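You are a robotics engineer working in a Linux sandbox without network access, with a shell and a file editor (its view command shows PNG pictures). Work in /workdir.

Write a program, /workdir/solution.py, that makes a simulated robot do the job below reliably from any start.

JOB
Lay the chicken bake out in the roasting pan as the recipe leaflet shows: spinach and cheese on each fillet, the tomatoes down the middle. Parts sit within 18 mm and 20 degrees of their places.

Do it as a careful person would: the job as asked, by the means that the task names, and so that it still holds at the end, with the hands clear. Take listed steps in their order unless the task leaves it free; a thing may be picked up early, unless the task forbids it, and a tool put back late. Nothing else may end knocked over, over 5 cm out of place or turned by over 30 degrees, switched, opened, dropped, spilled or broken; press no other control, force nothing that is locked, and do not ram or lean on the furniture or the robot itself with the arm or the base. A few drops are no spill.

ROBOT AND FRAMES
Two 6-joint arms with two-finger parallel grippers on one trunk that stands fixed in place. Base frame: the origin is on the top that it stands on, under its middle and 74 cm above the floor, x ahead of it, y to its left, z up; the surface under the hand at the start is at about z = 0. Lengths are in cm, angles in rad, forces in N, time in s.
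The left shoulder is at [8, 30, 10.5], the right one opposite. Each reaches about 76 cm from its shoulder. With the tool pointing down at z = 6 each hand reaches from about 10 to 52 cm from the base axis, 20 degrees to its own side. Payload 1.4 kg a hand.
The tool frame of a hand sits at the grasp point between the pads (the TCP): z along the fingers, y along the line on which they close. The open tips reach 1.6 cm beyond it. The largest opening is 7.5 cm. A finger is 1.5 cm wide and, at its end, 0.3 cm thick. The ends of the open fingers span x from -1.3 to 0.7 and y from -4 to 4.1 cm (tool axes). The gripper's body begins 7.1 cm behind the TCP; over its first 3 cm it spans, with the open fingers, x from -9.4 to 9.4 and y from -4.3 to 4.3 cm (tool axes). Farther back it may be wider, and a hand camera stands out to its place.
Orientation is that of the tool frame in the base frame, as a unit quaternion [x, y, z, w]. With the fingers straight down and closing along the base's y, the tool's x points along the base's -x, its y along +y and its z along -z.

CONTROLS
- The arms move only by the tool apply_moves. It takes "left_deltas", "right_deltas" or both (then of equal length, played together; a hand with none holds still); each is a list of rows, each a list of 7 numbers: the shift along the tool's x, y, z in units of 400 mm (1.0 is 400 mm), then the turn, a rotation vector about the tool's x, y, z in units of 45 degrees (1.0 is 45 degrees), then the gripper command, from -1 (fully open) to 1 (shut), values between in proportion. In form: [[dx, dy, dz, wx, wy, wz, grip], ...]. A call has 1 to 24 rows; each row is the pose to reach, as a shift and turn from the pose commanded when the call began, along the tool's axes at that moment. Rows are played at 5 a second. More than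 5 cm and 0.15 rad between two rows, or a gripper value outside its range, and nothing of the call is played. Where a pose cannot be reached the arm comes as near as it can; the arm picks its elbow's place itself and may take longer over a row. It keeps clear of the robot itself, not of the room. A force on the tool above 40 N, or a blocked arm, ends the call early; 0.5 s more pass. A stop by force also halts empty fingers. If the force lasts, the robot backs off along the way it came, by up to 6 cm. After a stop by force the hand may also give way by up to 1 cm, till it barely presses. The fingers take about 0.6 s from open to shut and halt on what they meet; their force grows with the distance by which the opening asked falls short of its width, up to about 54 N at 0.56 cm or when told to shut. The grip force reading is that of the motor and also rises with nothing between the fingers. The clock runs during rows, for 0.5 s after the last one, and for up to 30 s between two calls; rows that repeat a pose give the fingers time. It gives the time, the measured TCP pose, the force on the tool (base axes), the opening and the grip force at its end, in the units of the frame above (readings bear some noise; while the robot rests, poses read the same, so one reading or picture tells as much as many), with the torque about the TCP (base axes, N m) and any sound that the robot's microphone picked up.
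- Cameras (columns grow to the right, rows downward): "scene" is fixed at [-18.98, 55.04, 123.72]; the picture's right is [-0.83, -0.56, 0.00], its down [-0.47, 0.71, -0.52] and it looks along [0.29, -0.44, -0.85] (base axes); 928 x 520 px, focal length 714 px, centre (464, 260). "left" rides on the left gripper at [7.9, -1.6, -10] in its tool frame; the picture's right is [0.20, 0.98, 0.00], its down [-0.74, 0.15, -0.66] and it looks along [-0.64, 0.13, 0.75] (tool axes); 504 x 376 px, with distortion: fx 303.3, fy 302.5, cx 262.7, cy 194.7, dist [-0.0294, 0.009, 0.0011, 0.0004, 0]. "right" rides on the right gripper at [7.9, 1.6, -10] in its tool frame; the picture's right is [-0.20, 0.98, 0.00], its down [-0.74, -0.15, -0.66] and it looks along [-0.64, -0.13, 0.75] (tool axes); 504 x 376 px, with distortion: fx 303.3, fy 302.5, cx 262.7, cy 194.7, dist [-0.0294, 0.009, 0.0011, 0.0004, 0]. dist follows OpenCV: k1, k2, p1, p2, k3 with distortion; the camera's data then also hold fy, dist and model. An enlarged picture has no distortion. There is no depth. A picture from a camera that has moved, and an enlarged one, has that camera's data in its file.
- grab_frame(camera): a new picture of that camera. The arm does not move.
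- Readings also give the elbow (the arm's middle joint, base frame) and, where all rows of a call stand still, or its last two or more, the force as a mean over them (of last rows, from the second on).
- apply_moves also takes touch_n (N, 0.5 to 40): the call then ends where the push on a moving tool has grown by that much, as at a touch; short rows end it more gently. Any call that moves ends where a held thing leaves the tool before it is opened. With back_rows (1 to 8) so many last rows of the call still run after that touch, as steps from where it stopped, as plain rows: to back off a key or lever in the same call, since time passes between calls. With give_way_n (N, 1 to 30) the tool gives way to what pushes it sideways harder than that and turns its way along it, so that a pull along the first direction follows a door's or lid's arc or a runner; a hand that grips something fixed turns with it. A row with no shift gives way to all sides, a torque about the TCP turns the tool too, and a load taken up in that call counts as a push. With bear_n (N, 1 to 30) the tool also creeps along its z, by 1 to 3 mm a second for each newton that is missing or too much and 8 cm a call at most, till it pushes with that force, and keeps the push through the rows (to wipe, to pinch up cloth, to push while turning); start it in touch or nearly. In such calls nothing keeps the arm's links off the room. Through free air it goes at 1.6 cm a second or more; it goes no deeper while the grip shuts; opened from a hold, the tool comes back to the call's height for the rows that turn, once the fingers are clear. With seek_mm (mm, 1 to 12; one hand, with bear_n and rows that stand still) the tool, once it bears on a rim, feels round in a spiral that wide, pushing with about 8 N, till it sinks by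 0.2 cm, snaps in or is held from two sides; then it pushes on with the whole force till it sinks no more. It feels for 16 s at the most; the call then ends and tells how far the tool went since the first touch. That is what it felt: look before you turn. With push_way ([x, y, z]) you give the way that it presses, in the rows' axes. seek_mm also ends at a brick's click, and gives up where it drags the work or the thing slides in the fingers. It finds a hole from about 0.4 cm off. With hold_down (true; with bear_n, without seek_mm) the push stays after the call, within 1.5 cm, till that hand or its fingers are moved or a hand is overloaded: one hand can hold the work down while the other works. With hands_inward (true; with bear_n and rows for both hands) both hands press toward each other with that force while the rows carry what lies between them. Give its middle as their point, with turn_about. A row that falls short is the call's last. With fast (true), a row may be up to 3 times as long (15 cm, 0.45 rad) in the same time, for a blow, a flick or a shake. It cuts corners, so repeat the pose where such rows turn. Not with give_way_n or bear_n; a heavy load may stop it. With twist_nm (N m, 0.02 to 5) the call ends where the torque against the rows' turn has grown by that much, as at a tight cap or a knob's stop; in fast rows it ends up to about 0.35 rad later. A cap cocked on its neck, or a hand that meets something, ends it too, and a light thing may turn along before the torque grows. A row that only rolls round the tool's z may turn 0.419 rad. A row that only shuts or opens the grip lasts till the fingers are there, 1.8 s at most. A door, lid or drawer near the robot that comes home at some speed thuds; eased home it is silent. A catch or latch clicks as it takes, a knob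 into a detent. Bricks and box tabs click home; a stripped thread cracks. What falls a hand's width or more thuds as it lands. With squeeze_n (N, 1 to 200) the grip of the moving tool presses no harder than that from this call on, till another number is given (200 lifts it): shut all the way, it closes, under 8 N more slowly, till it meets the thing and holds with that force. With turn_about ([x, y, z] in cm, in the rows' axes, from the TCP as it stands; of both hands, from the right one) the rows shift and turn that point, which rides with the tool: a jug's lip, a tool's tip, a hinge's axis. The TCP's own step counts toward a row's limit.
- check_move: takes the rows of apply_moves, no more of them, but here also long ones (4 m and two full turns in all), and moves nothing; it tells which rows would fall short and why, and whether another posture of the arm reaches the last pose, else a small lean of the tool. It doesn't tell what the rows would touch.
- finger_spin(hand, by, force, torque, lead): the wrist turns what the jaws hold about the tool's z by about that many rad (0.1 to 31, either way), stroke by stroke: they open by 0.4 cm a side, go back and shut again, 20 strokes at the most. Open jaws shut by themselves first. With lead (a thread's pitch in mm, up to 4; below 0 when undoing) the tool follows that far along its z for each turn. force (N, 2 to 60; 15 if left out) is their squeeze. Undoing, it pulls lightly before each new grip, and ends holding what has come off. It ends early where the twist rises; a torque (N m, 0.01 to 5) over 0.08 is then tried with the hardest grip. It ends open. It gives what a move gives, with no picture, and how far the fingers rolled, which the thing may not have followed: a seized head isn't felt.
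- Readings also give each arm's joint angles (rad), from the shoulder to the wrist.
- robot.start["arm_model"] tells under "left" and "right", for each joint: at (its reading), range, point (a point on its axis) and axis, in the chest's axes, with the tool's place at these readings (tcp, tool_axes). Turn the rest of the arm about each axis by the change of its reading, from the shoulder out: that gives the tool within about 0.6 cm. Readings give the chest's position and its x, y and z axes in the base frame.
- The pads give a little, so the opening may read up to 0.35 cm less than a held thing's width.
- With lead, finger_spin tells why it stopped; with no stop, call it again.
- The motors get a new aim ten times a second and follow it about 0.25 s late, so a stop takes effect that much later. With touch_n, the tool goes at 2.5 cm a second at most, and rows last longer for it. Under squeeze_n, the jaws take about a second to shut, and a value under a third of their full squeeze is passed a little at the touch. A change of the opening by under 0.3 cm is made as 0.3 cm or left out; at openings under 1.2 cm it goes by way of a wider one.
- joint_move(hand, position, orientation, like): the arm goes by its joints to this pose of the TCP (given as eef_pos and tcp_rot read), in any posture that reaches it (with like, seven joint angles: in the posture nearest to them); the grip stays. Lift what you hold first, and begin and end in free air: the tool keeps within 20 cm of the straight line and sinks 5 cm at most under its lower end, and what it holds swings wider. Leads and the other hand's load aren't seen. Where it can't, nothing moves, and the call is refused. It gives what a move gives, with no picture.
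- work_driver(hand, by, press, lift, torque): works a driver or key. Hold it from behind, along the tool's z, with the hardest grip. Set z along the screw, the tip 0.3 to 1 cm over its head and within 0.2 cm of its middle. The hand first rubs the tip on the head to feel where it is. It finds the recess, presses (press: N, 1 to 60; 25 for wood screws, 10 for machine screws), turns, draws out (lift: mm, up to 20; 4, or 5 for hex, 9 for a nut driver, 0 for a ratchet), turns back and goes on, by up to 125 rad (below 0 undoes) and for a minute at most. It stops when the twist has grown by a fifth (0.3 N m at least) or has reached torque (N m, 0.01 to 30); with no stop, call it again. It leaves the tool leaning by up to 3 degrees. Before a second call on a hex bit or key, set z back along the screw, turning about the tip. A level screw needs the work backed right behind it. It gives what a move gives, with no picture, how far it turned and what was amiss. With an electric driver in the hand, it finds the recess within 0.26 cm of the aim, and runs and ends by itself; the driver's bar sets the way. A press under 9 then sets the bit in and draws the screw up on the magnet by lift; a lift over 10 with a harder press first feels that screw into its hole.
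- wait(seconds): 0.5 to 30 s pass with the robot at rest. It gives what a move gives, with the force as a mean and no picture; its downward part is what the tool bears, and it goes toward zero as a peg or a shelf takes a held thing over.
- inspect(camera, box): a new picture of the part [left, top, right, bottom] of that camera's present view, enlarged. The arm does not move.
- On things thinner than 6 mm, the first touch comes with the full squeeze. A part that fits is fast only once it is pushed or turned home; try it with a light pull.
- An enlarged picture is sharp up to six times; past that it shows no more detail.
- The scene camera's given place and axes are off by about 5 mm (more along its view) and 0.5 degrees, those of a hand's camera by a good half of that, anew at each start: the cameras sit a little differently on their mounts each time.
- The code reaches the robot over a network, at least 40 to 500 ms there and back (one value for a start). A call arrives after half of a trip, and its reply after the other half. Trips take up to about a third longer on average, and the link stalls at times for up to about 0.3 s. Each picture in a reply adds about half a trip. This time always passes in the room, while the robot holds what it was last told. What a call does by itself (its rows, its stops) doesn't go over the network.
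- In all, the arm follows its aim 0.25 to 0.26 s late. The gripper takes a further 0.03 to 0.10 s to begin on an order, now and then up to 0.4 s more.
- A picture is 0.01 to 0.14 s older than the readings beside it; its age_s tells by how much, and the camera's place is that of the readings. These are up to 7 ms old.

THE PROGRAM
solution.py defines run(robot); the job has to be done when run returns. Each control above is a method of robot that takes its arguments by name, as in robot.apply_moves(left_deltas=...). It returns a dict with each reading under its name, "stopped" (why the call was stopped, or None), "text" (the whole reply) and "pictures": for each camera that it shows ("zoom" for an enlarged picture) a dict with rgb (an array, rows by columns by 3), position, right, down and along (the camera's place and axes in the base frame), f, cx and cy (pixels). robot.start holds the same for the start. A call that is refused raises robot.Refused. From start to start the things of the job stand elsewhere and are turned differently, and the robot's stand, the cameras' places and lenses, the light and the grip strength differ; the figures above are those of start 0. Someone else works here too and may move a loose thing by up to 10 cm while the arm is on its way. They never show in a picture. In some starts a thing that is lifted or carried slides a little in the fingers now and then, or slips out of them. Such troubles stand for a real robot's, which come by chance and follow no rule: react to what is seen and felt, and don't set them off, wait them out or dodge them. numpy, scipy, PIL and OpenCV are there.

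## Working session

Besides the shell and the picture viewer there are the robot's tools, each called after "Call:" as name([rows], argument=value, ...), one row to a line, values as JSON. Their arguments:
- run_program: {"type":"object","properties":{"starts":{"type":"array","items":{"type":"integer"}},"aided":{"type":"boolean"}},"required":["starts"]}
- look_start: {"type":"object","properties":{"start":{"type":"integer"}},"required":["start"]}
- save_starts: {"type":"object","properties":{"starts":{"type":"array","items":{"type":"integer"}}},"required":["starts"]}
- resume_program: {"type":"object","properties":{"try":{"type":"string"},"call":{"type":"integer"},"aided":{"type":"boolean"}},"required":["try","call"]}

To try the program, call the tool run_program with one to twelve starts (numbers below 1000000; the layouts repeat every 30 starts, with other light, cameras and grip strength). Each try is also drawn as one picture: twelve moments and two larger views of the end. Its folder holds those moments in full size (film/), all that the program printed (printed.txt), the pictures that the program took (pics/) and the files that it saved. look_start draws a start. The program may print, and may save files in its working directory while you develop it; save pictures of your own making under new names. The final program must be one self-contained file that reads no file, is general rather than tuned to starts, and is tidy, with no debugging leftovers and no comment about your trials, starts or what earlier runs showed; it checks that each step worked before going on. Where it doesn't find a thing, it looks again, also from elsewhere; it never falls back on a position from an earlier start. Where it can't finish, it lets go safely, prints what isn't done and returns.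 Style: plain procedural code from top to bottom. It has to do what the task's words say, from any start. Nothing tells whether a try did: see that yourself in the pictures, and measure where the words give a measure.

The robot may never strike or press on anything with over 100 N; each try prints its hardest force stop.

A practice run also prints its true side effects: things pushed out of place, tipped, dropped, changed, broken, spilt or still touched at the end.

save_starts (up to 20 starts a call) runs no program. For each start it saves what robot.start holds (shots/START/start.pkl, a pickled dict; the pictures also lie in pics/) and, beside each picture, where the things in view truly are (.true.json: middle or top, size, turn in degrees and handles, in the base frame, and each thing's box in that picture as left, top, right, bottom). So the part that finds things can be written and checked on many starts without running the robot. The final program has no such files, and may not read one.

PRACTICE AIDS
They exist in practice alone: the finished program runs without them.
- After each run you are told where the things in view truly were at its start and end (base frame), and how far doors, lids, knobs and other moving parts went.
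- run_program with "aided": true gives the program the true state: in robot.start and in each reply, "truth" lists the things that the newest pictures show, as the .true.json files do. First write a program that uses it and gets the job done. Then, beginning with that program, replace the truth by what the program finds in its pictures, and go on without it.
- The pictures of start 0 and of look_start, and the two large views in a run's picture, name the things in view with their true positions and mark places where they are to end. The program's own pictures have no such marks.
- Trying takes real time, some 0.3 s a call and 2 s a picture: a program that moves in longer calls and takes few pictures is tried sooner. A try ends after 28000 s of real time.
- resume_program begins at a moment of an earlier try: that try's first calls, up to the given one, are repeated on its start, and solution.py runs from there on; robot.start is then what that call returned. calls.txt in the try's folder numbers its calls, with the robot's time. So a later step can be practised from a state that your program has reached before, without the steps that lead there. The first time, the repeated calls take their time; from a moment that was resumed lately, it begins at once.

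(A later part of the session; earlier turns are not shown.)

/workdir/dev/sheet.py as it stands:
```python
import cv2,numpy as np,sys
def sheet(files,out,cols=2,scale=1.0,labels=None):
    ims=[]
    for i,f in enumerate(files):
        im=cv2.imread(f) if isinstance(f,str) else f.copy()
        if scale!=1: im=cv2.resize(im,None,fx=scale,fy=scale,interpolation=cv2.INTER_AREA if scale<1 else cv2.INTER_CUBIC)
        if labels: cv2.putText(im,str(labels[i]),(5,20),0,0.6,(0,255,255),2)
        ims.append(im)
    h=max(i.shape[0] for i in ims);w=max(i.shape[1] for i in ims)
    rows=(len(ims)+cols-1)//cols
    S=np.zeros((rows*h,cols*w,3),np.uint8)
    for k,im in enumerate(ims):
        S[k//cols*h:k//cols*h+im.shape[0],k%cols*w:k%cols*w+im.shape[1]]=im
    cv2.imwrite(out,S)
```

```bash
cd /workdir && cat src/d_plan.py
```

```text
# ---------------------------------------------------------------- planning grasps and ways

# A grip is a tilt of the fingers and a height of their tips over the piece's underside. A piece
# stays level only if it is set down with the grip with which it was taken.
TILTS = np.radians(np.arange(-30, 31, 5))
GRIPS = [(tilt, rise) for rise in (0.3, 0.9) for tilt in TILTS]
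HEADINGS = np.radians(np.arange(-180, 180, 12))
WIDTH = {name: 2 * OUTLINE[name][:, 1].max() for name in PIECES}
SPARE = 1.0  # least opening beyond a piece's width
JOINT_MARGIN = 0.04
LEVEL = 0.2  # spacing of the maps of free room
REGRASP_COST = 3.0


def gripper_points(gap):
    """Points on the hull of the gripper, its camera and the wrist, in the tool frame."""
    points = []
    for side in (-1, 1):
        sections = finger_sections(gap, side)
        for lower, upper in zip(sections, sections[1:]):
            corners = np.linspace(lower, upper, 4, endpoint=False)
            points += [corners.reshape(-1, 3), (corners[:, :2] + corners[:, 2:]).reshape(-1, 3) / 2]
        points.append(sections[-1])
        points.append([[x, side * 4.4, -7] for x in (-9.4, -6, -2, 1.5)])
        points.append([[x, side * 3.0, z] for x, z in ((7, -8.7), (10.2, -10), (9.5, -12.5))])
    points.append([[-9.4, 0, -7], [7, 0, -8.7], [10.2, 0, -10]])
    points += [np.c_[circle(3.8, 6) - (4.4, 0), np.full(6, z)] for z in (-13, -20, -27)]
    return np.vstack(points)


def free_room(world, without=()):
    """For each level over the table, a map of the distance to anything that reaches that level."""
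    height = relief(world, without)[0]
    room = []
    for z in np.arange(0, 22, LEVEL):
        if z < 9 or len(room) % 5 == 0:
            level = cv2.distanceTransform((height <= z).astype(np.uint8), cv2.DIST_L2, 3)
            level = np.minimum((level - 0.5) * CELL, 5)
        room.append(level)
    return np.array(room)


def clearance(room, hull, place, rot, drop):
    """Least sideways distance from a hull to anything, at each tool pose, were it lower by the drop."""
    points = hull @ np.swapaxes(rot, -1, -2) + place[..., None, :]
    level = np.clip(np.rint((points[..., 2] - drop) / LEVEL).astype(int), 0, len(room) - 1)
    return room[(level, *cells(points))].min(-1)


def grasp_clearance(room, gap, place, rot):
    hull = gripper_points(gap)
    return clearance(room, hull, place, rot, 0.1 + 0.6 * ramp(hull[:, 2], TIP, -2))


def widest_gap(room, name, grasp):
    """An opening that leaves the fingers about as much room outside as toward the piece."""
    for spare in (2.4, 2.0, 1.6, 1.3):
        if grasp_clearance(room, WIDTH[name] + spare, *grasp) > spare / 2 - 0.3:
            return WIDTH[name] + spare
    return WIDTH[name] + SPARE


def grasp_pose(name, pose, grip, heading):
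    """The tool's pose that holds a piece at this pose between the ends of the pads."""
    tilt, rise = grip
    rot = attitude(heading, tilt)
    rise = rise + 0.2 * name.endswith('tomato')
    pinch = pose[:3] + [0, 0, rise + 0.7 * abs(np.sin(tilt)) + 0.6 * np.cos(tilt)]
    return pinch - rot[..., 2] * (TIP - 0.6), rot


def reach_room(world, hand, q):
    """Room to the joints' limits, both as they read and as they truly stand."""
    return np.minimum(joint_room(q), joint_room(q + arm_errors(world, hand)[OFFSETS]) + 0.02)


def hold_options(world, room, name, pose):
    """Cost and heading of each way (hand, grip, a fillet's end) to hold a piece at a pose."""
    headings = pose[3] + np.array([0, np.pi]) if name == 'fillet' else HEADINGS
    place, rot = map(np.array, zip(*[grasp_pose(name, pose, grip, headings) for grip in GRIPS]))
    effort = np.array([[0.5 * (tilt / 0.35) ** 2 + 0.75 * (rise > 0.5)] for tilt, rise in GRIPS])
    costs = []
    for hand in HANDS:
        q = joints_for(world, hand, place, rot)
        slack = reach_room(world, hand, q)
        ok = slack > JOINT_MARGIN
        clear = np.zeros(ok.shape)
        clear[ok] = grasp_clearance(room, WIDTH[name] + SPARE, place[ok], rot[ok])
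        cost = (effort + 0.4 * ramp(slack, 0.15, 0) + ramp(q[..., 2], 1.0, 0.5) + 0.1 * abs(q[..., 5])
                + 0.5 * q[..., 4] ** 2 + 3 * ramp(clear, 1.1, 0.1) ** 2)
        costs.append(np.where(ok & (clear > 0.1), cost, np.inf))
    costs = np.array(costs)
    if name == 'fillet':
        return costs, np.broadcast_to(headings, costs.shape)
    return costs.min(2, keepdims=True), headings[costs.argmin(2)][..., None]


def planned_grasp(world, room, leg, pose):
    """The leg's grip on its piece at a pose, with the best heading there; None if there is no room."""
    name, way = leg['piece']['name'], leg['way']
    costs, headings = hold_options(world, room, name, pose)
    return grasp_pose(name, pose, GRIPS[way[1]], headings[way]) if np.isfinite(costs[way]) else None


def footprint(name, pose, scale):
    """The map's cells under a piece at a pose."""
    return cells(to_table(pose, np.vstack([OUTLINE[name] * scale * part for part in (1, 0.7, 0.35)])))


def occupants(world, name, pose):
    """The things that are in the way of a piece at this pose."""
    height, owner = relief(world)
    under = footprint(name, pose, 0.9)
    return [thing for thing in world['things'] if thing['at'] in owner[under][height[under] > pose[2] + 0.6]]


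def resting_places(world, name):
    """Free poses at which a piece may be put by for a while, each with a cost; its own tray is best."""
    height = relief(world)[0]
    free = cv2.distanceTransform((height < FLOOR + 0.2).astype(np.uint8), cv2.DIST_L2, 3) * CELL
    if name == 'fillet':
        tolls, step, yaws = {'fillet tray': 0, 'pan': 0}, 3.0, np.arange(8) * np.pi / 4
    else:
        tolls, step, yaws = {'topping tray': 0, 'pan': 2, 'fillet tray': 8}, 2.0, [0]
    places = []
    for vessel in things_named(world, *tolls):
        base, half = pose_of(world, vessel), OUTLINE[vessel['name']].max(0) - 3
        for x, y, yaw in product(np.arange(-half[0], half[0], step), np.arange(-half[1], half[1], step), yaws):
            pose = np.r_[to_table(base, np.array([x, y])), FLOOR, base[3] + yaw]
            if free[footprint(name, pose, 1)].min() > 0.9:
                places.append((pose, tolls[vessel['name']]))
    return places


def make_leg(piece, pose, ways, place=None):
    """One pick and set-down of a piece; it ends at a place of the recipe if that is given."""
    way = np.unravel_index(ways.argmin(), ways.shape)
    return {'piece': piece, 'to': pose, 'way': way, 'hand': HANDS[way[0]], 'place': place}


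def plan_move(world, pieces, goal, place):
    """The first leg of the cheapest way to bring one of the pieces to the goal, or None.

    Where no one grip serves both ends, the piece is put by, once or twice, and taken again.
    """
    name, plans, takes = place[0], [], []
    for piece in pieces:
        room = free_room(world, [piece])
        take = hold_options(world, room, name, pose_of(world, piece))[0]
        leave = hold_options(world, room, name, goal)[0]
        takes.append(take)
        plans.append(((take + leave).min(), make_leg(piece, goal, take + leave, place)))
    rests = resting_places(world, name) if min(cost for cost, _ in plans) > REGRASP_COST + 2 else []
    if rests:
        room = free_room(world)
        rest = np.array([hold_options(world, room, name, pose)[0] for pose, _ in rests])
        toll, flat = REGRASP_COST + np.array([toll for _, toll in rests]), rest.reshape(len(rest), -1)
        onward = toll + (flat + leave.ravel()).min(1)
        onward = np.minimum(onward, toll + (flat + (flat + onward[:, None]).min(0)).min(1))
        for piece, take in zip(pieces, takes):
            total = (flat + take.ravel()).min(1) + onward
            k = total.argmin()
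            plans.append((total[k], make_leg(piece, rests[k][0], take + rest[k])))
    cost, leg = min(plans, key=lambda plan: plan[0])
    return leg if np.isfinite(cost) else None


def plan_putting_by(world, name, take, room):
    """The best resting pose for a piece, given the cost of each way to hold it, and the ways there."""
    best = np.inf, None, None
    for pose, toll in resting_places(world, name):
        in_pan = any(covers(world, pan, pose) for pan in things_named(world, 'pan'))
        ways = take + hold_options(world, room, name, pose)[0] + toll + 10 * in_pan
        if ways.min() < best[0]:
            best = ways.min(), pose, ways
    return best[1:]


def posture(world, hand, place, rot, pivot=None):
    """Joint readings for a tool pose, leaning the fingers outward about the pivot if need be."""
    pivot = place if pivot is None else pivot
    out = pivot[:2] - BASE[hand][:2]
    axis = np.r_[out[1], -out[0], 0] / np.linalg.norm(out)
    lean = Rotation.from_rotvec(np.radians(np.arange(40))[:, None] * axis).as_matrix()
    q = joints_for(world, hand, pivot + lean @ (place - pivot), lean @ rot)
    q[1:, 5] = np.clip(q[1:, 5], JOINT_LOW[5] + 0.1, JOINT_HIGH[5] - 0.1)
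    best = q[np.minimum(reach_room(world, hand, q), JOINT_MARGIN / 2).argmax()]
    return np.clip(best, JOINT_LOW, JOINT_HIGH)


def joint_path(postures):
    """Closely spaced postures along straight lines in joint space."""
    return np.vstack([np.linspace(start, end, 60) for start, end in zip(postures, postures[1:])])


def drawn_in(q):
    """A high posture near the arm's base, from which it can swing round freely."""
    return np.array([q[0], 0.0, 1.6, 1.4, 0.0, q[5]])


def route(world, hand, goal):
    """Postures that lead clear of everything from the arm's present one to the goal."""
    start, room = world['aim'][hand], free_room(world)
    hull = gripper_points(world['gap'][hand])
    if world['held'][hand]:
        hull = np.vstack([hull, world['held'][hand]['points']])

    def clear(q):
        return clearance(room, hull, *true_tool(world, hand, q), 0.8).min()

    def raised(q):
        place, rot = true_tool(world, hand, q)
        return posture(world, hand, place + [0, 0, 6], rot)

    needed = min(1.5, clear(start) - 0.2, clear(goal) - 0.2)
    middle = (start + goal) / 2
    for via in ([], [0.65 * middle + 0.35 * drawn_in(middle)], [drawn_in(middle)],
                [drawn_in(start), drawn_in(goal)]):
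        if clear(joint_path([start, *via, goal])) >= needed:
            return [*via, goal]
    return [raised(start), drawn_in(start), drawn_in(goal), raised(goal), goal]
```

```bash
cd /workdir && cat src/e_job.py
```

```text
# ---------------------------------------------------------------- moving and looking

SQUEEZE = 4.0  # N; soft food keeps a dent from about 7

# Sweeps of the right arm, mirrored for the left: first joint in degrees, then the other five.
SWEEPS = [((-10, 15, 40, 65), (0.25, 1.5, 1.36, 0.0, 0.0)),
          ((70, 46, 22, -2, -26, -50), (-0.35, 1.55, 1.4, 0.25, -1.8)),
          ((-60, -35, -10, 15, 40, 65), (-0.35, 1.75, 1.4, -0.2, 1.35))]
PARKED = {hand: np.array([-SIDE[hand] * 1.0, -0.1, 1.7, 1.3, 0.0, 0.0]) for hand in HANDS}


def send(robot, world, hand, postures):
    """One call with a row for each posture. False if it was stopped."""
    origin, axes = forward(hand, world['aim'][hand])
    place, rot = forward(hand, np.array(postures))
    grip = 1.0 if world['held'][hand] else 1 - 2 * world['gap'][hand] / WIDE_OPEN
    rows = np.c_[(place - origin) @ axes / 40, Rotation.from_matrix(axes.T @ rot).as_rotvec() / (np.pi / 4),
                 np.full(len(place), grip)]
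    world['reply'] = robot.apply_moves(**{hand + '_deltas': rows.tolist()}, squeeze_n=SQUEEZE)
    if world['reply']['stopped']:
        world['aim'][hand], world['adrift'][hand] = read_joints(hand, world['reply']), True
        return False
    world['aim'][hand] = postures[-1]
    return True


def play(robot, world, hand, postures, step=4.0):
    """Move the arm through the postures, easing in and out. False if it was stopped on the way."""
    path = joint_path([world['aim'][hand], *postures])
    place, rot = forward(hand, path)
    shift = np.linalg.norm(np.diff(place, axis=0), axis=1)
    angle = Rotation.from_matrix(np.swapaxes(rot[:-1], 1, 2) @ rot[1:]).magnitude()
    rows = np.r_[0, np.cumsum(np.maximum(shift / step, angle / 0.13))]
    calls = int(rows[-1] / 14) + 1
    time = np.linspace(0, 1, int(1.5 * rows[-1] / calls) + 4)[1:]
    for k in range(calls):
        marks = (k + time ** 2 * (3 - 2 * time)) * rows[-1] / calls
        if not send(robot, world, hand, np.stack([np.interp(marks, rows, joint) for joint in path.T], 1)):
            return False
    return True


def settle(robot, world, hand):
    """Wait until the soft joints have stopped swinging."""
    for _ in range(6):
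        before = read_joints(hand, world['reply'])
        world['reply'] = robot.wait(seconds=0.5)
        if abs(read_joints(hand, world['reply']) - before).max() < 0.0035:
            return


def regain_aim(robot, world, hand):
    """After a stop, command the present posture outright, so that rows again start from a known pose."""
    q = np.clip(world['aim'][hand], JOINT_LOW + JOINT_MARGIN, JOINT_HIGH - JOINT_MARGIN)
    place, rot = forward(hand, q)
    try:
        world['reply'] = robot.joint_move(hand=hand, position=place.tolist(),
                                          orientation=Rotation.from_matrix(rot).as_quat().tolist(),
                                          like=list(world['reply'][hand + '_joint angles']))
    except robot.Refused:
        return
    world['aim'][hand], world['adrift'][hand] = q, False


def move_freely(robot, world, hand, goal):
    if world['adrift'][hand]:
        rise(robot, world, hand)
        regain_aim(robot, world, hand)
    return play(robot, world, hand, route(world, hand, goal))


def travel(robot, world, hand, goal):
    """Bring the arm through free air to a posture, with the other arm out of its way."""
    other = HANDS[1 - HANDS.index(hand)]
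    if abs(world['aim'][other] - PARKED[other]).max() > 0.1:
        move_freely(robot, world, other, PARKED[other])
    return move_freely(robot, world, hand, goal)


def take_view(robot, world, hand):
    settle(robot, world, hand)
    if world['held'][hand] and not is_holding(world, hand):
        world['held'][hand] = None
        set_gap(robot, world, hand, WIDE_OPEN)
    return make_view(world, hand, robot.grab_frame(camera=hand)['pictures'][hand])


def survey(robot, world):
    """Sweep both cameras over the table, each time from other angles, and find everything on it."""
    first, views = world['surveys'] == 0, []
    offset = (0, -10, 6, -5)[world['surveys'] % 4]
    for hand in HANDS:
        if first:
            play(robot, world, hand, [drawn_in(world['aim'][hand])])
        else:
            travel(robot, world, hand, drawn_in(world['aim'][hand]))
        world['gap'][hand] = WIDE_OPEN
        for angles, rest in SWEEPS:
            for angle in angles:
                q = np.r_[np.radians(angle + offset), rest] * [SIDE[hand], 1, 1, 1, SIDE[hand], SIDE[hand]]
                play(robot, world, hand, [q], 4.5)
                views.append(take_view(robot, world, hand))
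        play(robot, world, hand, [PARKED[hand]], 4.5)
        if first:
            calibrate_mount(world, hand, [view for view in views if view['hand'] == hand])
    observe_table(world, views)
    world.update(stale=False, surveys=world['surveys'] + 1, idle=world['idle'] + 1,
                 counted=count_pieces(world, *PIECES), sway=dict.fromkeys(HANDS, np.zeros(6)))


def look(robot, world, hand):
    """Take a picture where the hand is. A survey is due if a vessel has moved or a piece is lost."""
    in_place = observe_near(world, take_view(robot, world, hand))
    if count_pieces(world, *PIECES) < world['counted'] or not in_place:
        world['stale'] = world['idle'] < 3


def carry_level(world):
    """The height at which the fingertips pass over everything in the pan and on the trays."""
    return max([HEIGHT['pan'], *(pose_of(world, t)[2] + HEIGHT[t['name']] for t in world['things'])]) + 2.5


def look_at(robot, world, hand, grasp, farther=0.0):
    """Look at a grasp from back along its fingers. False if the arm did not get there."""
    place, rot = grasp
    tips = place + TIP * rot[:, 2]
    back = max(6.0, (carry_level(world) - tips[2]) / -rot[2, 2]) + farther
    for extra in np.arange(0, 10, 0.5):
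        q = posture(world, hand, place - (back + extra) * rot[:, 2], rot, tips)
        at, axes = true_tool(world, hand, q)
        if (at + TIP * axes[:, 2])[2] > carry_level(world) - 0.2:
            break
    arrived = travel(robot, world, hand, q)
    look(robot, world, hand)
    return arrived


def plumb_line(world, hand, grasp, lowest):
    """Postures from the carrying level straight down to a little over a grasp."""
    place, rot = grasp
    top = max(carry_level(world) + TIP - place[2], 2.5)
    return [posture(world, hand, place + [0, 0, z], rot) for z in np.linspace(top, lowest, 5)]


def hover(robot, world, hand, grasp, height):
    """Come straight down to a height over a grasp, and look from there. False if that was stopped."""
    line = plumb_line(world, hand, grasp, height)
    arrived = travel(robot, world, hand, line[0]) and play(robot, world, hand, line[1:], 1.5)
    look(robot, world, hand)
    return arrived


def lower(robot, world, hand, grasp):
    """Go on down to the grasp, making up for what the soft joints fall short by. True if it got there."""
    place, rot = grasp
    path = [posture(world, hand, np.r_[place[:2], z], rot) for z in (tool_now(world, hand)[0][2], place[2])]
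    target = forward(hand, path[-1])[0]
    for step in range(4):
        q = read_joints(hand, world['reply'])
        miss = forward(hand, q)[0] - target
        aims = np.clip(np.array(path) + world['aim'][hand] - q, JOINT_LOW, JOINT_HIGH)
        close = np.linalg.norm(miss[:2]) < 0.22 and -0.15 < miss[2] < 0.2
        pressing = step > 0 and forward(hand, aims[-1])[0][2] < target[2] - 0.6
        if close or pressing or step == 3:
            break
        if not play(robot, world, hand, aims, 0.6):
            return False
        settle(robot, world, hand)
        path = path[-1:]
    return np.linalg.norm(miss[:2]) < 0.6 and miss[2] < 0.7


def followed(grasp, before, after):
    """The grasp moved along with a small change in its piece's pose; None if the change is large."""
    shift, yaw = after[:3] - before[:3], wrap(after[3] - before[3])
    return (grasp[0] + shift, turn(2, yaw) @ grasp[1]) if np.linalg.norm(shift) < 1 and abs(yaw) < 0.15 else None


def tool_now(world, hand):
    return true_tool(world, hand, read_joints(hand, world['reply']) + world['sway'][hand])


def rise(robot, world, hand):
    """Lift the tool straight up to the carrying level."""
    place, rot = true_tool(world, hand, world['aim'][hand] + world['sway'][hand])
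    return play(robot, world, hand, plumb_line(world, hand, (place, rot), 0.7)[::-1], 1.5)


# ---------------------------------------------------------------- the places in the pan

def nominal_pose(world, spot):
    pan = pose_of(world, things_named(world, 'pan')[0])
    return np.r_[to_table(pan, np.array(spot, float)), FLOOR, pan[3]]


def goal_pose(world, name, spot):
    """Where to set a piece down for a place of the recipe; None while what it lies on is missing."""
    if not things_named(world, 'pan'):
        return None
    pose = nominal_pose(world, spot)
    if name in UNDER:
        base = piece_at(world, UNDER[name], spot)
        if base is None:
            return None
        under = pose_of(world, base)
        pose[:3] = *(0.6 * under[:2] + 0.4 * pose[:2]), under[2] + HEIGHT[base['name']]
    return pose


def piece_at(world, name, spot):
    """The piece that sits well at a place of the recipe, or None. A new one has to sit more exactly."""
    goal = goal_pose(world, name, spot)
    strict = (name, spot) not in world['passed'] and world['attempts'][name, spot] < 3
    distance, angle = (0.8, np.radians(10)) if strict else (1.45, np.radians(16))
    for piece in things_named(world, name) if goal is not None else []:
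        pose = pose_of(world, piece)
        if (np.linalg.norm(pose[:2] - nominal_pose(world, spot)[:2]) < distance and abs(pose[2] - goal[2]) < 0.9
                and (name != 'fillet' or abs(wrap(pose[3] - goal[3])) < angle)):
            return piece
    return None


def open_places(world):
    """The places still empty in the first step of the recipe that has any."""
    world['passed'] = {place for place in PLACES if piece_at(world, *place)}
    steps = [[place for place in step if place not in world['passed']] for step in RECIPE]
    return next((step for step in steps if step), [])


def next_leg(world, places):
    """A leg toward one of the open places, or else one that clears the way; None if there is neither."""
    placed = [piece_at(world, *place) for place in PLACES]
    loose = [piece for piece in things_named(world, *PIECES) if piece not in placed]
    goals = [(place, goal_pose(world, *place)) for place in places]
    goals = [(place, goal, occupants(world, place[0], goal)) for place, goal in goals if goal is not None]
    in_the_way = []
    for place, goal, there in sorted(goals, key=lambda g: -len(g[2])):
        pieces = [piece for piece in loose if piece['name'] == place[0]]
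        ready = [piece for piece in pieces if not load_on(world, piece) and there in ([], [piece])]
        leg = plan_move(world, ready, goal, place) if ready else None
        if leg:
            return leg
        in_the_way += there
        for pose in [goal] + [pose_of(world, piece) for piece in pieces] if pieces else []:
            in_the_way += [other for other in loose
                           if other['name'] != place[0] and covers(world, other, pose, -6)]
    for piece in in_the_way:
        while piece['name'] in PIECES and load_on(world, piece):
            piece = load_on(world, piece)[0]
        if piece in loose:
            room = free_room(world, [piece])
            take = hold_options(world, room, piece['name'], pose_of(world, piece))[0]
            pose, ways = plan_putting_by(world, piece['name'], take, room)
            if pose is not None:
                return make_leg(piece, pose, ways)
    return None


# ---------------------------------------------------------------- picking and placing

def is_holding(world, hand):
    held = world['held'][hand]
    return bool(held) and abs(world['reply'][hand + '_finger_gap'] - WIDTH[held['name']] + 0.15) < 0.8


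def set_gap(robot, world, hand, gap):
    world['gap'][hand] = min(gap, WIDE_OPEN)
    send(robot, world, hand, [world['aim'][hand]] * 4)


def pick(robot, world, leg):
    """Look at the leg's piece, take it and lift it. True if the hand then holds it."""
    hand, piece = leg['hand'], leg['piece']
    name, pose = piece['name'], pose_of(world, piece)
    world['gap'][hand] = WIDE_OPEN
    grasp = planned_grasp(world, free_room(world, [piece]), leg, pose)
    for farther in (0, 4):
        if not look_at(robot, world, hand, grasp, farther) or world['stale'] or piece not in world['things']:
            return False
        if piece['seen']:
            break
    turned, pose = abs(wrap(pose_of(world, piece)[3] - pose[3])) > 1, pose_of(world, piece)
    room = free_room(world, [piece])
    grasp = planned_grasp(world, room, leg, pose)
    if grasp is None or turned or load_on(world, piece):
        return False
    world['gap'][hand] = widest_gap(room, name, grasp)
    arrived = hover(robot, world, hand, grasp, HEIGHT[name] + 0.7)
    exact, pose = followed(grasp, pose, pose_of(world, piece)), pose_of(world, piece)
    if not arrived or not exact or piece not in world['things']:
        rise(robot, world, hand)
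        return False
    world['idle'] = 0
    if lower(robot, world, hand, exact):
        place, rot = tool_now(world, hand)
        world['held'][hand] = {'name': name, 'points': (to_table(pose, BODY[name]) - place) @ rot}
        send(robot, world, hand, [world['aim'][hand]] * 8)
    holding = is_holding(world, hand)
    if not holding:
        world['held'][hand] = None
        set_gap(robot, world, hand, world['gap'][hand])
    rise(robot, world, hand)
    world['things'].remove(piece)
    leg['from'] = pose, exact
    if not holding:
        look_at(robot, world, hand, grasp, 4)
    return holding


def landing(world, leg):
    """Pose and grasp at which to set the held piece down: the leg's end, or else where there is room."""
    name, room = leg['piece']['name'], free_room(world)
    pose = goal_pose(world, *leg['place']) if leg['place'] else leg['to']
    if pose is None or occupants(world, name, pose) or not planned_grasp(world, room, leg, pose):
        take = np.full((len(HANDS), len(GRIPS), 1 + (name == 'fillet')), np.inf)
        take[leg['way']] = 0
        pose = plan_putting_by(world, name, take, room)[0]
    return leg['from'] if pose is None else (pose, planned_grasp(world, room, leg, pose))


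def put_down(robot, world, leg):
    """Carry the held piece to the leg's end, set it down and look at it there."""
    hand, piece = leg['hand'], leg['piece']
    world['attempts'][leg['place']] += 1
    for tries_left in reversed(range(5)):
        if world['stale']:
            survey(robot, world)
        before, grasp = landing(world, leg)
        if is_holding(world, hand):
            look_at(robot, world, hand, grasp)
        pose, grasp = landing(world, leg)
        if tries_left and (world['stale'] or np.linalg.norm(pose[:2] - before[:2]) > 3):
            continue
        if is_holding(world, hand):
            hover(robot, world, hand, grasp, 1.4)
        if not is_holding(world, hand):
            rise(robot, world, hand)
            look(robot, world, hand)
            return
        after = landing(world, leg)[0]
        exact = None if world['stale'] else followed(grasp, pose, after)
        if exact:
            pose, grasp = after, exact
        if (exact or not tries_left) and lower(robot, world, hand, (grasp[0] + [0, 0, 0.15], grasp[1])):
            break
        if tries_left:
            rise(robot, world, hand)
    world['held'][hand], world['idle'] = None, 0
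    set_gap(robot, world, hand, widest_gap(free_room(world), piece['name'], grasp))
    world['things'].append(piece)
    reset_thing(world, piece, pose)
    rise(robot, world, hand)
    world['gap'][hand] = WIDE_OPEN
    for farther in (0, 4):
        look_at(robot, world, hand, grasp, farther)
        if piece['seen'] or piece not in world['things']:
            break


# ---------------------------------------------------------------- the job

def lay_out(robot, world):
    """Fill the recipe's places step by step, until a survey of the table finds them all right."""
    for _ in range(70):
        if world['stale']:
            survey(robot, world)
        places = open_places(world)
        leg = next_leg(world, places)
        if leg:
            if pick(robot, world, leg):
                put_down(robot, world, leg)
        elif world['idle'] >= (4 if places else 1):
            return
        else:
            world['stale'] = True


def run(robot):
    world = new_world(robot.start)
    lay_out(robot, world)
    for hand in HANDS:
        travel(robot, world, hand, PARKED[hand])
    undone = [f'{name} at {spot}' for name, spot in PLACES if not piece_at(world, name, spot)]
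    print('Not done: ' + ', '.join(undone) if undone else 'The chicken bake is laid out.')
```

```bash
cd /workdir && cat dev/debug.py; cat dev/build.sh; ls runs | tail -30
```

```text
# ======== development tracing (not part of the final program)
import pickle as _pk, time as _tm
np.set_printoptions(precision=2, suppress=True, linewidth=200)
_NM={'raw chicken fillet':'fillet','spinach portion':'spinach','mozzarella round':'mozzarella','cheddar round':'cheddar','red cherry tomato':'red tomato','yellow cherry tomato':'yellow tomato','foil-lined roasting pan':'pan','steel tray':'topping tray','white tray':'fillet tray'}
_LOG = []; _OUT = []; _EV = Counter(); _S = {}
def _p(*a): _OUT.append(' '.join(map(str, a)))
class _Spy:
    def __init__(s, r): s.r = r; s.start = r.start; s.Refused = r.Refused; s.n = 0; s.truth = None; s.truths = []
    def __getattr__(s, k):
        def call(**kw):
            s.n += 1
            try: out = getattr(s.r, k)(**kw)
            except s.Refused as e:
                _p('  !! refused', s.n + 0, k, e); _EV['refused'] += 1; s.n -= 1; raise
            keep = dict(out)
            if 'pictures' in out: keep['pictures'] = {c: dict(p, rgb=cv2.imencode('.png', p['rgb'])[1]) for c, p in out['pictures'].items()}
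            if k == 'grab_frame' and out.get('truth'): s.truth = out['truth']; s.truths.append(out['truth'])
            _LOG.append((k, kw, keep))
            odd = [l for l in out.get('text', '').split('\n') if l and not l.startswith(('left', 'right', 'chest', 'time_s', 'taken', 'stops so far'))]
            if out.get('stopped') or odd: _p('  !! call', s.n, k, out.get('stopped'), odd); _EV['stop' if out.get('stopped') else 'note'] += 1
            return out
        return call
def _wrap(name, before=None, after=None):
    f = globals()[name]
    def g(*a, **k):
        if before: before(*a, **k)
        r = f(*a, **k)
        if after: after(r, *a, **k)
        return r
    globals()[name] = g
def _tp(t): return np.r_[t['centre'][:2], t['foot_top_z'][0], np.radians(t['yaw'])]
def _err(rb, w, t):
    p = pose_of(w, t); c = [_tp(x) for x in rb.truth or [] if _NM.get(x['name']) == t['name']]
    if not c: return '-'
    b = min(c, key=lambda x: np.linalg.norm(x[:3] - p[:3])); d = p - b
    return '%s%s' % (d[:3].round(1), ' %.0f' % np.degrees(wrap(d[3])) if t['name'] == 'fillet' else '')
def _things(w): return '; '.join('%s %.1f %.1f %.1f%s (%d/%d)' % (t['name'][:5], *pose_of(w, t)[:3], ' %.0f' % np.degrees(wrap(pose_of(w, t)[3])) if t['name'] in VESSELS + ['fillet'] else '', t['seen'], t['missed']) for t in w['things'])
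def _sv(r, rb, w):
    _S['w'] = w; _EV['survey'] += 1
    _p('SURVEY call', rb.n, 'n', w['counted'], _things(w), 'leaflet', w['leaflet'], *[np.degrees(arm_errors(w, h)[:6]).round(1) for h in HANDS])
_wrap('survey', before=lambda rb, w: rb.truths.clear(), after=_sv)
def _leg(rb, w, leg):
    _EV['leg'] += 1; _EV['relay'] += not leg['place']
    _p('LEG call', rb.n, 't', w['reply']['time_s'], leg['piece']['name'], pose_of(w, leg['piece']), '->', leg['to'], leg['hand'], 'tilt %.0f rise %.1f' % (np.degrees(GRIPS[leg['way'][1]][0]), GRIPS[leg['way'][1]][1]), leg['place'] or 'RELAY')
def _picked(r, rb, w, leg):
    _EV['nopick'] += not r
    _p('  pick', r, 'gap', w['reply'][leg['hand'] + '_finger_gap'], 'seen', leg['piece']['seen'], 'err', _err(rb, w, leg['piece']))
_wrap('pick', before=_leg, after=_picked)
_wrap('put_down', after=lambda r, rb, w, leg: _p('  put', (pose_of(w, leg['piece']) - leg['to']), 'seen', leg['piece']['seen'], 'known', leg['piece'] in w['things'], 'err', _err(rb, w, leg['piece'])))
def _ds(r, rb, w, h, g):
    f = w['reply'][h + '_wrist_force']; _EV['nodesc'] += not r; _S['fz'] = max(_S.get('fz', 0), f[2])
    _p('  lower', r, 'calls', rb.n - w['n0'], 'miss', tool_now(w, h)[0] - g[0], 'aim dz %.2f' % (forward(h, w['aim'][h])[0] - forward(h, read_joints(h, w['reply']))[0])[2], 'force', f, 'gap %.1f' % w['gap'][h], 'q', w['aim'][h])
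_wrap('lower', before=lambda rb, w, *a: w.update(n0=rb.n), after=_ds)
def _diff(r, rb, w, h):
    gone = [t for t in w['pre'] if t not in w['things']]; new = [t for t in w['things'] if t not in w['pre']]
    if gone or new or w['stale']:
        _EV['gone'] += len(gone); _EV['new'] += len(new)
        _p('  LOOK call', rb.n, 'gone', [(t['name'], pose_of(w, t), _err(rb, w, t)) for t in gone], 'new', [(t['name'], pose_of(w, t), _err(rb, w, t)) for t in new], 'stale', w['stale'], [t['name'] for t in things_named(w, *VESSELS) if t['missed']])
_wrap('look', before=lambda rb, w, h: w.update(pre=list(w['things'])), after=_diff)
def _verdict(rb):
    T = {}
    for tr in rb.truths:
        for t in tr:
            if t['name'] in _NM: T[_NM[t['name']], tuple(np.round(t['centre'], 1))] = _tp(t)
    pans = [p for (n, _), p in T.items() if n == 'pan']
    if not pans: return 'no truth'
    pan = pans[-1]; out = []; worst = ang = 0
    for name, spot in PLACES:
        g = np.r_[to_table(pan, np.array(spot, float)), {'spinach': 2.6, 'mozzarella': 4.2, 'cheddar': 4.2}.get(name, .4)]
        c = [p for (n, _), p in T.items() if n == name]
        if not c: out.append(name + ' unseen'); continue
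        b = min(c, key=lambda p: np.linalg.norm(p[:3] - g)); d = np.linalg.norm(b[:3] - g); a = abs(np.degrees(wrap(b[3] - pan[3]))) * (name == 'fillet')
        if d > 1.8 and len({tuple(np.round(p[:2] / 3)) for p in c}) < NEEDED[name]: out.append(name + ' unlisted')
        elif d > 1.8 or a > 20: out.append('%s %s off %.1f %.0f' % (name, spot, d, a))
        else: worst = max(worst, d); ang = max(ang, a)
    return '%s worst %.1f cm %.0f deg' % (out or 'OK', worst, ang)
_run = run
def run(robot):
    spy = _Spy(robot); t = _tm.process_time()
    try: _run(spy)
    finally:
        _p('VERDICT', _verdict(spy), dict(+_EV), 'fz %.0f' % _S.get('fz', 0), 'cpu', round(_tm.process_time() - t)); print(_OUT[-1])
        open('trace.txt', 'w').write('\n'.join(_OUT) + '\n')
        _pk.dump((robot.start, _LOG), open('log.pkl', 'wb'))
#!/bin/sh
cd /workdir
if [ "$1" = final ]; then cat src/[a-e]_*.py > solution.py; else cat src/[a-e]_*.py dev/debug.py > solution.py; fi
python -c "import solution"
004_start16
005_start10
005_start14
005_start4
005_start9
006_start0
006_start13
006_start17
006_start2
006_start5
006_start9
007_start10
007_start12
007_start13
007_start16
007_start2
007_start4
007_start9
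008_start16
009_start16
010_start16
011_start16
012_start0
012_start2
012_start4
012_start9
013_start0
014_start0
014_start13
015_start13
```

```bash
cd /workdir && cat dev/cov2.py; cat dev/common.py | head -40; cat dev/rp.py; cat dev/t21.py; ls shots/19 shots/19/pics
```

```text
from common import *
from solution import *
st=start(0)
H=np.radians(np.arange(-180,180,4))
for off in ([0]*6,[0,0,0,7,0,0]):
  w=new_world(st);w['x'][ARM_AT['right']:ARM_AT['right']+6]=np.radians(off)
  for name,xy in (('cheddar',(14.2,-33.7)),('cheddar',(15.1,-28.7)),('cheddar',(13.4,-37.1)),('red tomato',(12,-37)),('red tomato',(13,-31))):
    o=[]
    for tl,sides in ((-30,[0]),(-40,[0]),(-30,[-10,10]),(-40,[-10,10]),(-30,[-20,20])):
        T=[(t,s) for t in np.arange(tl,11,5) for s in sides]
        P,R=map(np.array,zip(*[grasp_pose(name,np.array([*xy,0,0.]),(np.radians(t),.3),H) for t,s in T]))
        R=R@turn(0,np.radians([s for t,s in T]))[:,None]; P=P+np.array([[0,0,2.2*abs(np.sin(np.radians(s)))] for t,s in T])[:,None]
        m=9
        for dz in (0,3,7):
            q=joints_for(w,'right',P+[0,0,dz],R);qt=inverse('right',P+[0,0,dz],R)
            b=np.minimum(*[body_room('right',{'right':a,'left':PARKED['left']},WIDTH[name]+1) for a in (q,qt)])
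            m=np.minimum(m,np.where(reach_room(w,'right',q)>(.04 if dz==0 else -.2),np.nan_to_num(b,nan=-9),-9))
        i,j=np.unravel_index(m.argmax(),m.shape);o.append('%4.1f t%d s%d h%d |'%(m.max(),*T[i],np.degrees(H[j])))
    print(off[3],name,xy,*o)
import numpy as np,cv2,json,pickle,sys,os,glob
sys.path.insert(0,'/workdir/dev'); sys.path.insert(0,'/workdir')
from sheet import sheet
np.set_printoptions(precision=2,suppress=True,linewidth=160)
def start(i): return pickle.load(open(f'/workdir/shots/{i}/start.pkl','rb'))
def truth(i):
    T={}
    for c in ['scene','left','right']:
        for t in json.load(open(f'/workdir/shots/{i}/pics/000_{c}.true.json'))['things']:
            T[(t['name'],tuple(t['centre']))]=t
    return list(T.values())
def loadpic(f):
    f=f[:-4] if f.endswith('.png') else f
    p=json.load(open(f+'.json'))
    for k in ('position','right','down','along','dist'):
        if k in p: p[k]=np.array(p[k],float)
    p['rgb']=cv2.imread(f+'.png')[:,:,::-1].copy()
    return p
def proj(p,X):
    d=np.asarray(X,float)-p['position']
    z=d@p['along']
    return np.stack([p['cx']+p['f']*(d@p['right'])/z,p['cy']+p.get('fy',p['f'])*(d@p['down'])/z],-1)
def back(p,uv,z):
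    uv=np.asarray(uv,float)
    r=p['along']+(uv[...,:1]-p['cx'])/p['f']*p['right']+(uv[...,1:]-p['cy'])/p.get('fy',p['f'])*p['down']
    return p['position']+r*((z-p['position'][2])/r[...,2:])
from common import *
import solution as S
from solution import *
NM={'raw chicken fillet':'fillet','spinach portion':'spinach','mozzarella round':'mozzarella','cheddar round':'cheddar','red cherry tomato':'red tomato','yellow cherry tomato':'yellow tomato','foil-lined roasting pan':'pan','steel tray':'topping tray','white tray':'fillet tray'}
def tpose(t): return np.r_[t['centre'][:2],t['foot_top_z'][0],np.radians(t['yaw'])*(NM[t['name']] in VESSELS+['fillet'])]
def loadlog(d):
    s,log=pickle.load(open(f'/workdir/runs/{d}/log.pkl','rb'))
    for k,kw,r in log:
        for p in r.get('pictures',{}).values(): p['rgb']=cv2.imdecode(p['rgb'],1)
    return s,log
def views_of(s,log):
    w=new_world(s)
    for n,(k,kw,r) in enumerate(log):
        if k=='grab_frame':
            h=kw['camera'];v=make_view(w,h,r['pictures'][h]);v.update(n=n+1,truth=r.get('truth'),pic=r['pictures'][h],reply=w['reply']);yield v
        elif 'left_eef_pos' in r: w['reply']=r
from rp import *
from scipy.optimize import least_squares
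x0,home,out=pickle.load(open(f'dev/cam_{sys.argv[1]}.pkl','rb'))
def grav(h,q):
    t,R=forward(h,q);com=t+R@[-3.5,0,-10]-BASE[h];rad=np.array([np.cos(q[0]),np.sin(q[0]),0]);rc=com@rad
    r1=2;r2=r1+26.4*np.sin(q[1]);r3=r2+25.22*np.sin(q[1]+q[2]-.24)
    t3=(rc-r3);t2=(rc-r2)+1.0*(r3-r2)*.8;t1=(rc-r1)+1.0*((r3-r2)*.8+r2-r1)+.8*(r2-r1)
    return np.array([t1/100,t2/50,t3/10,np.sin(q[4])])
for h in HANDS:
    O=[o for o in out if o[1]==h and sum(len(f[2]) for f in o[5])>30]
    D=[(o[2],grav(h,o[2]),np.vstack([to_table(f[1],f[2]) for f in o[5]]),np.vstack([f[3] for f in o[5]]),np.vstack([f[4] for f in o[5]]),np.concatenate([[EDGE_BIAS[f[0]]]*len(f[2]) for f in o[5]]),{'lens':o[6],'hand':h,'q':o[2]}) for o in O]
    w={'home':home};n=24;print(h,len(D));G0=grav(h,home[h])
    k=np.array([o[2][2]<1.45 or o[2][2]>1.8 for o in O])
    for mode in ('','g','s','c','p','f','gs','gspf'):
        def res(x):
            R=[]
            for q,g,X,E,N,B,v in D:
                sw=np.zeros(6)
                if 'g' in mode: sw[1:5]+=x[n:n+4]*(g-G0)
                if 's' in mode: sw+=x[n+4:n+10]*(q-home[h])
                if 'c' in mode: sw+=x[n+4:n+10]*(np.sin(q)-np.sin(home[h]))+x[n+10:n+16]*(np.cos(q)-np.cos(home[h]))
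                eye,ax=camera(w,v,x[:n],sw);vv=v
                if 'p' in mode:
                    Q=Rotation.from_rotvec([x[n+16],x[n+17],0]).as_matrix();eye=BASE[h]+Q@(eye-BASE[h]);ax=Q@ax
                if 'f' in mode: vv={'lens':v['lens']*[[1+x[n+18],1,1],[1,1+x[n+18],1],[1,1,1]]}
                R.append(((project(vv,(eye,ax),X)-E)*N).sum(1)+x[B])
            return R
        sd=np.r_[ARM_DOUBT,[.03]*4,[.03]*12,[.01]*3]
        r=least_squares(lambda x:np.r_[np.concatenate(res(x))/3,x/sd],np.r_[x0[ARM_AT[h]:ARM_AT[h]+n],np.zeros(19)],loss='soft_l1',f_scale=.4,x_scale=sd,max_nfev=10);x=r.x;R=res(x)
        m=np.array([np.mean(abs(a)) for a in R])
        print(' %4s'%mode,'survey %.2f work %.2f worst %.1f'%(np.mean(m[~k]),np.mean(m[k]),m.max()),np.degrees(x[:6]).round(1),x[6:9].round(1),np.degrees(x[n:][x[n:]!=0]).round(1))
shots/19:
pics
start.pkl

shots/19/pics:
000_left.json
000_left.png
000_left.true.json
000_right.json
000_right.png
000_right.true.json
000_scene.json
000_scene.png
000_scene.true.json
```

```bash
cd /workdir && cat runs/012_start4/trace.txt | cut -c1-260 | head -60
```

```text
SURVEY call 110 n 16 pan 37.0 14.1 0.0 -86 (14/0); fille 34.2 46.3 -0.0 -76 (9/0); toppi 37.4 -17.4 -0.1 -90 (19/0); fille 39.7 52.3 0.4 10 (5/0); fille 28.7 40.3 0.4 -169 (2/0); fille 41.9 43.6 0.4 -162 (7/0); fille 26.5 49.0 0.4 18 (3/0); red t 34.0 -24.7 0.
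LEG call 110 t 160.8 fillet [26.52 48.95  0.41  0.32] -> [41.97 20.97  0.4  -1.49] left tilt 0 rise 0.3 ('fillet', (-6.5, 5.5))
  lower True calls 2 miss [ 0.07 -0.01  0.01] aim dz -0.12 force [0.4, -0.7, 0.6] gap 7.2 q [ 0.65  0.29  1.93  0.98 -0.04  0.33]
  pick True gap 4.65 seen 1 err [0.2 0.2 0. ] -0
  lower True calls 2 miss [-0.04 -0.04  0.01] aim dz -0.15 force [-1.1, -1.0, 0.5] gap 7.2 q [-0.36  0.55  1.54  1.1  -0.04  1.12]
  put [-0.18 -0.09  0.01 -0.01] seen 1 known True err [-0.   0.1  0. ] -1
LEG call 137 t 227.1 fillet [39.71 52.3   0.42  0.17] -> [32.    7.17  0.4  -1.5 ] left tilt 0 rise 0.3 ('fillet', (6.5, -5.5))
  lower True calls 2 miss [-0.07  0.13  0.16] aim dz -0.25 force [-0.4, -1.0, 2.6] gap 7.2 q [ 0.52  0.76  1.19  1.23 -0.03  0.32]
  pick True gap 4.65 seen 1 err [0.2 0.2 0. ] 0
  lower True calls 2 miss [0.03 0.04 0.16] aim dz -0.19 force [-1.6, 1.5, 0.1] gap 7.2 q [-0.79  0.51  1.59  1.09 -0.04  0.7 ]
  put [-0.02 -0.04  0.02 -0.  ] seen 1 known True err [0.1 0.1 0. ] 0
LEG call 164 t 274.5 fillet [28.75 40.31  0.4   3.33] -> [42.96  8.    0.4  -1.5 ] left tilt -20 rise 0.9 ('fillet', (6.5, 5.5))
  lower True calls 2 miss [-0.06 -0.11 -0.1 ] aim dz -0.18 force [-0.1, -0.1, 2.1] gap 7.2 q [ 0.33  0.51  1.7   1.34 -0.09  0.12]
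  pick True gap 4.65 seen 1 err [0.2 0.3 0. ] 1
  lower True calls 3 miss [-0.08  0.07 -0.15] aim dz 0.17 force [1.2, 0.2, -0.1] gap 7.2 q [-0.32  0.5   1.69  0.86  0.3  -2.02]
  put [-0.29  0.33  0.02  0.  ] seen 1 known True err [0.2 0.1 0. ] 1
LEG call 192 t 322.8 fillet [41.94 43.65  0.38  3.46] -> [31.   20.12  0.4  -1.49] left tilt 0 rise 0.3 ('fillet', (-6.5, -5.5))
  lower True calls 2 miss [ 0.02 -0.04  0.1 ] aim dz -0.31 force [0.7, -0.5, 1.1] gap 7.2 q [ 0.34  0.7   1.3   1.19 -0.04  0.01]
  pick True gap 4.58 seen 1 err [ 0.2  0.3 -0. ] 0
  lower True calls 2 miss [ 0.01 -0.04 -0.05] aim dz -0.09 force [-0.5, 0.1, 1.6] gap 7.2 q [-0.23  0.05  2.19  0.94 -0.04 -1.91]
  put [-0.07  0.06  0.01  0.  ] seen 1 known True err [0.2 0.2 0. ] 0
LEG call 219 t 369.3 red tomato [ 34.03 -24.7    0.38  -0.  ] -> [ 25.91 -16.44   0.4   -1.57] right tilt 0 rise 0.3 RELAY
  lower True calls 2 miss [-0.12  0.11 -0.02] aim dz -0.13 force [-0.6, -1.0, 1.5] gap 5.3 q [0.07 0.11 2.11 0.8  0.   0.91]
  pick True gap 2.69 seen 1 err [ 0.1  0.  -0. ]
  lower True calls 2 miss [ 0.01 -0.09 -0.06] aim dz -0.09 force [-0.7, 0.4, 2.5] gap 5.3 q [ 0.59  0.03  2.19  0.8  -0.01  0.37]
  put [ 0.02 -0.15  0.01  0.  ] seen 1 known True err [0.1 0.  0. ]
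LEG call 245 t 417.2 red tomato [ 25.93 -16.59   0.41  -1.57] -> [36.25 23.93  0.4  -1.49] left tilt -10 rise 0.3 ('red tomato', (-9.9, 0))
  lower True calls 6 miss [ 0.13 -0.31  0.33] aim dz -0.03 force [-2.2, 5.7, -1.5] gap 5.3 q [-1.29  0.93  0.9   1.3  -0.19  1.84]
  pick True gap 2.62 seen 1 err [0.2 0.1 0. ]
  !! call 265 apply_moves stopped in row 16 (left hand): the held thing left the tool; the commanded pose is now the measured one ['stopped in row 16 (left hand): the held thing left the tool; the commanded pose is now the measured one']
  LOOK call 268 gone [] new [('red tomato', array([36.63,  7.51,  0.39,  0.  ]), '[0.  0.1 1. ]')] stale False []
  put [-10.29 -40.46   0.    -0.08] seen 1 known False err [-10.6 -23.9   1. ]
LEG call 271 t 471.6 red tomato [36.64  7.5   0.39  0.  ] -> [36.25 23.91  0.4  -1.5 ] left tilt 0 rise 0.3 ('red tomato', (-9.9, 0))
  lower True calls 6 miss [-0.04  0.03 -0.19] aim dz 0.13 force [4.0, -3.2, 0.1] gap 5.3 q [-0.57  0.65  1.37  1.17 -0.02 -0.59]
  pick True gap 2.62 seen 1 err [0.  0.1 1. ]
  lower True calls 2 miss [-0.04  0.    0.06] aim dz -0.14 force [-0.3, -0.4, 1.7] gap 5.3 q [-0.21  0.4   1.74  1.05 -0.03 -0.01]
  put [-0.01 -0.05 -0.    0.  ] seen 1 known True err [0.  0.2 1. ]
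LEG call 306 t 527.1 yellow tomato [ 40.73 -24.65   0.39  -0.  ] -> [36.74 17.32  0.4  -1.5 ] right tilt -15 rise 0.3 ('yellow tomato', (-3.3, 0))
  lower True calls 2 miss [ 0.    0.08 -0.03] aim dz -0.02 force [-0.7, 0.0, 1.1] gap 5.3 q [ 0.18  0.68  1.37  1.23  0.   -0.06]
  pick True gap 2.62 seen 1 err [ 0.1  0.1 -0. ]
  lower True calls 2 miss [-0.   -0.01 -0.09] aim dz 0.65 force [3.1, 9.3, 1.1] gap 5.3 q [ 1.19  1.05  0.64  1.19  0.24 -1.99]
  put [ 0.17  0.09  0.   -0.  ] seen 1 known True err [0.2 0.  0. ]
LEG call 337 t 584.2 yellow tomato [ 47.4  -24.64   0.38   0.  ] -> [37.22 10.74  0.4  -1.5 ] right tilt 15 rise 0.3 ('yellow tomato', (3.3, 0))
  lower True calls 2 miss [ 0.12 -0.13 -0.01] aim dz -0.09 force [-0.9, 0.5, 1.4] gap 4.9 q [ 0.14  0.4   1.71  0.64 -0.03 -0.08]
  pick True gap 2.69 seen 1 err [ 0.1  0.  -0. ]
  lower True calls 2 miss [ 0.12 -0.    0.09] aim dz 0.49 force [4.6, 8.0, 0.1] gap 4.9 q [0.97 0.88 0.86 1.05 0.18 0.72]
  put [ 0.14  0.02 -0.01 -0.  ] seen 1 known True err [ 0.1  0.1 -0. ]
LEG call 365 t 634.4 red tomato [ 26.31 -27.06   0.38   0.  ] -> [37.71  4.16  0.4  -1.5 ] right tilt 5 rise 0.9 ('red tomato', (9.9, 0))
  lower True calls 2 miss [ 0.02  0.03 -0.04] aim dz 0.13 force [-2.5, -1.3, 0.3] gap 5.3 q [ 0.17 -0.24  2.38  0.78 -0.01 -0.05]
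  pick True gap 2.66 seen 1 err [ 0.1  0.  -0. ]
  lower True calls 2 miss [0.04 0.01 0.07] aim dz 0.40 force [4.9, 5.9, 0.7] gap 5.3 q [0.84 0.8  1.   1.11 0.03 0.41]
  put [0.08 0.04 0.   0.  ] seen 1 known True err [0.1 0.1 0. ]
LEG call 393 t 680.7 spinach [ 27.34 -10.28   0.42  -0.  ] -> [41.97 20.94  2.58 -1.5 ] left tilt 0 rise 0.3 ('spinach', (-6.5, 5.5))
  lower True calls 2 miss [-0.08 -0.01  0.04] aim dz -0.15 force [0.7, -0.8, 0.7] gap 6.3 q [-1.16  0.85  1.03  1.31 -0.03  1.34]
  pick True gap 3.92 seen 1 err [0.1 0.  0. ]
  lower True calls 2 miss [0.05 0.02 0.05] aim dz -0.21 force [-1.7, -0.2, 0.8] gap 6.3 q [-0.25  0.63  1.32  1.24 -0.03 -0.07]
  put [ 0.19  0.26 -0.08  0.  ] seen 1 known True err [ 0.3  0.2 -0.1]
LEG call 423 t 742.6 spinach [ 34.03 -10.28   0.42  -0.  ] -> [32.    7.13  2.72 -1.5 ] right tilt 5 rise 0.3 ('spinach', (6.5, -5.5))
  lower True calls 2 miss [ 0.01 -0.08  0.02] aim dz -0.01 force [-1.0, 0.4, 1.6] gap 6.3 q [ 0.66  0.31  1.84  0.77 -0.01  0.01]
  pick True gap 4.03 seen 1 err [0.1 0.  0. ]
```

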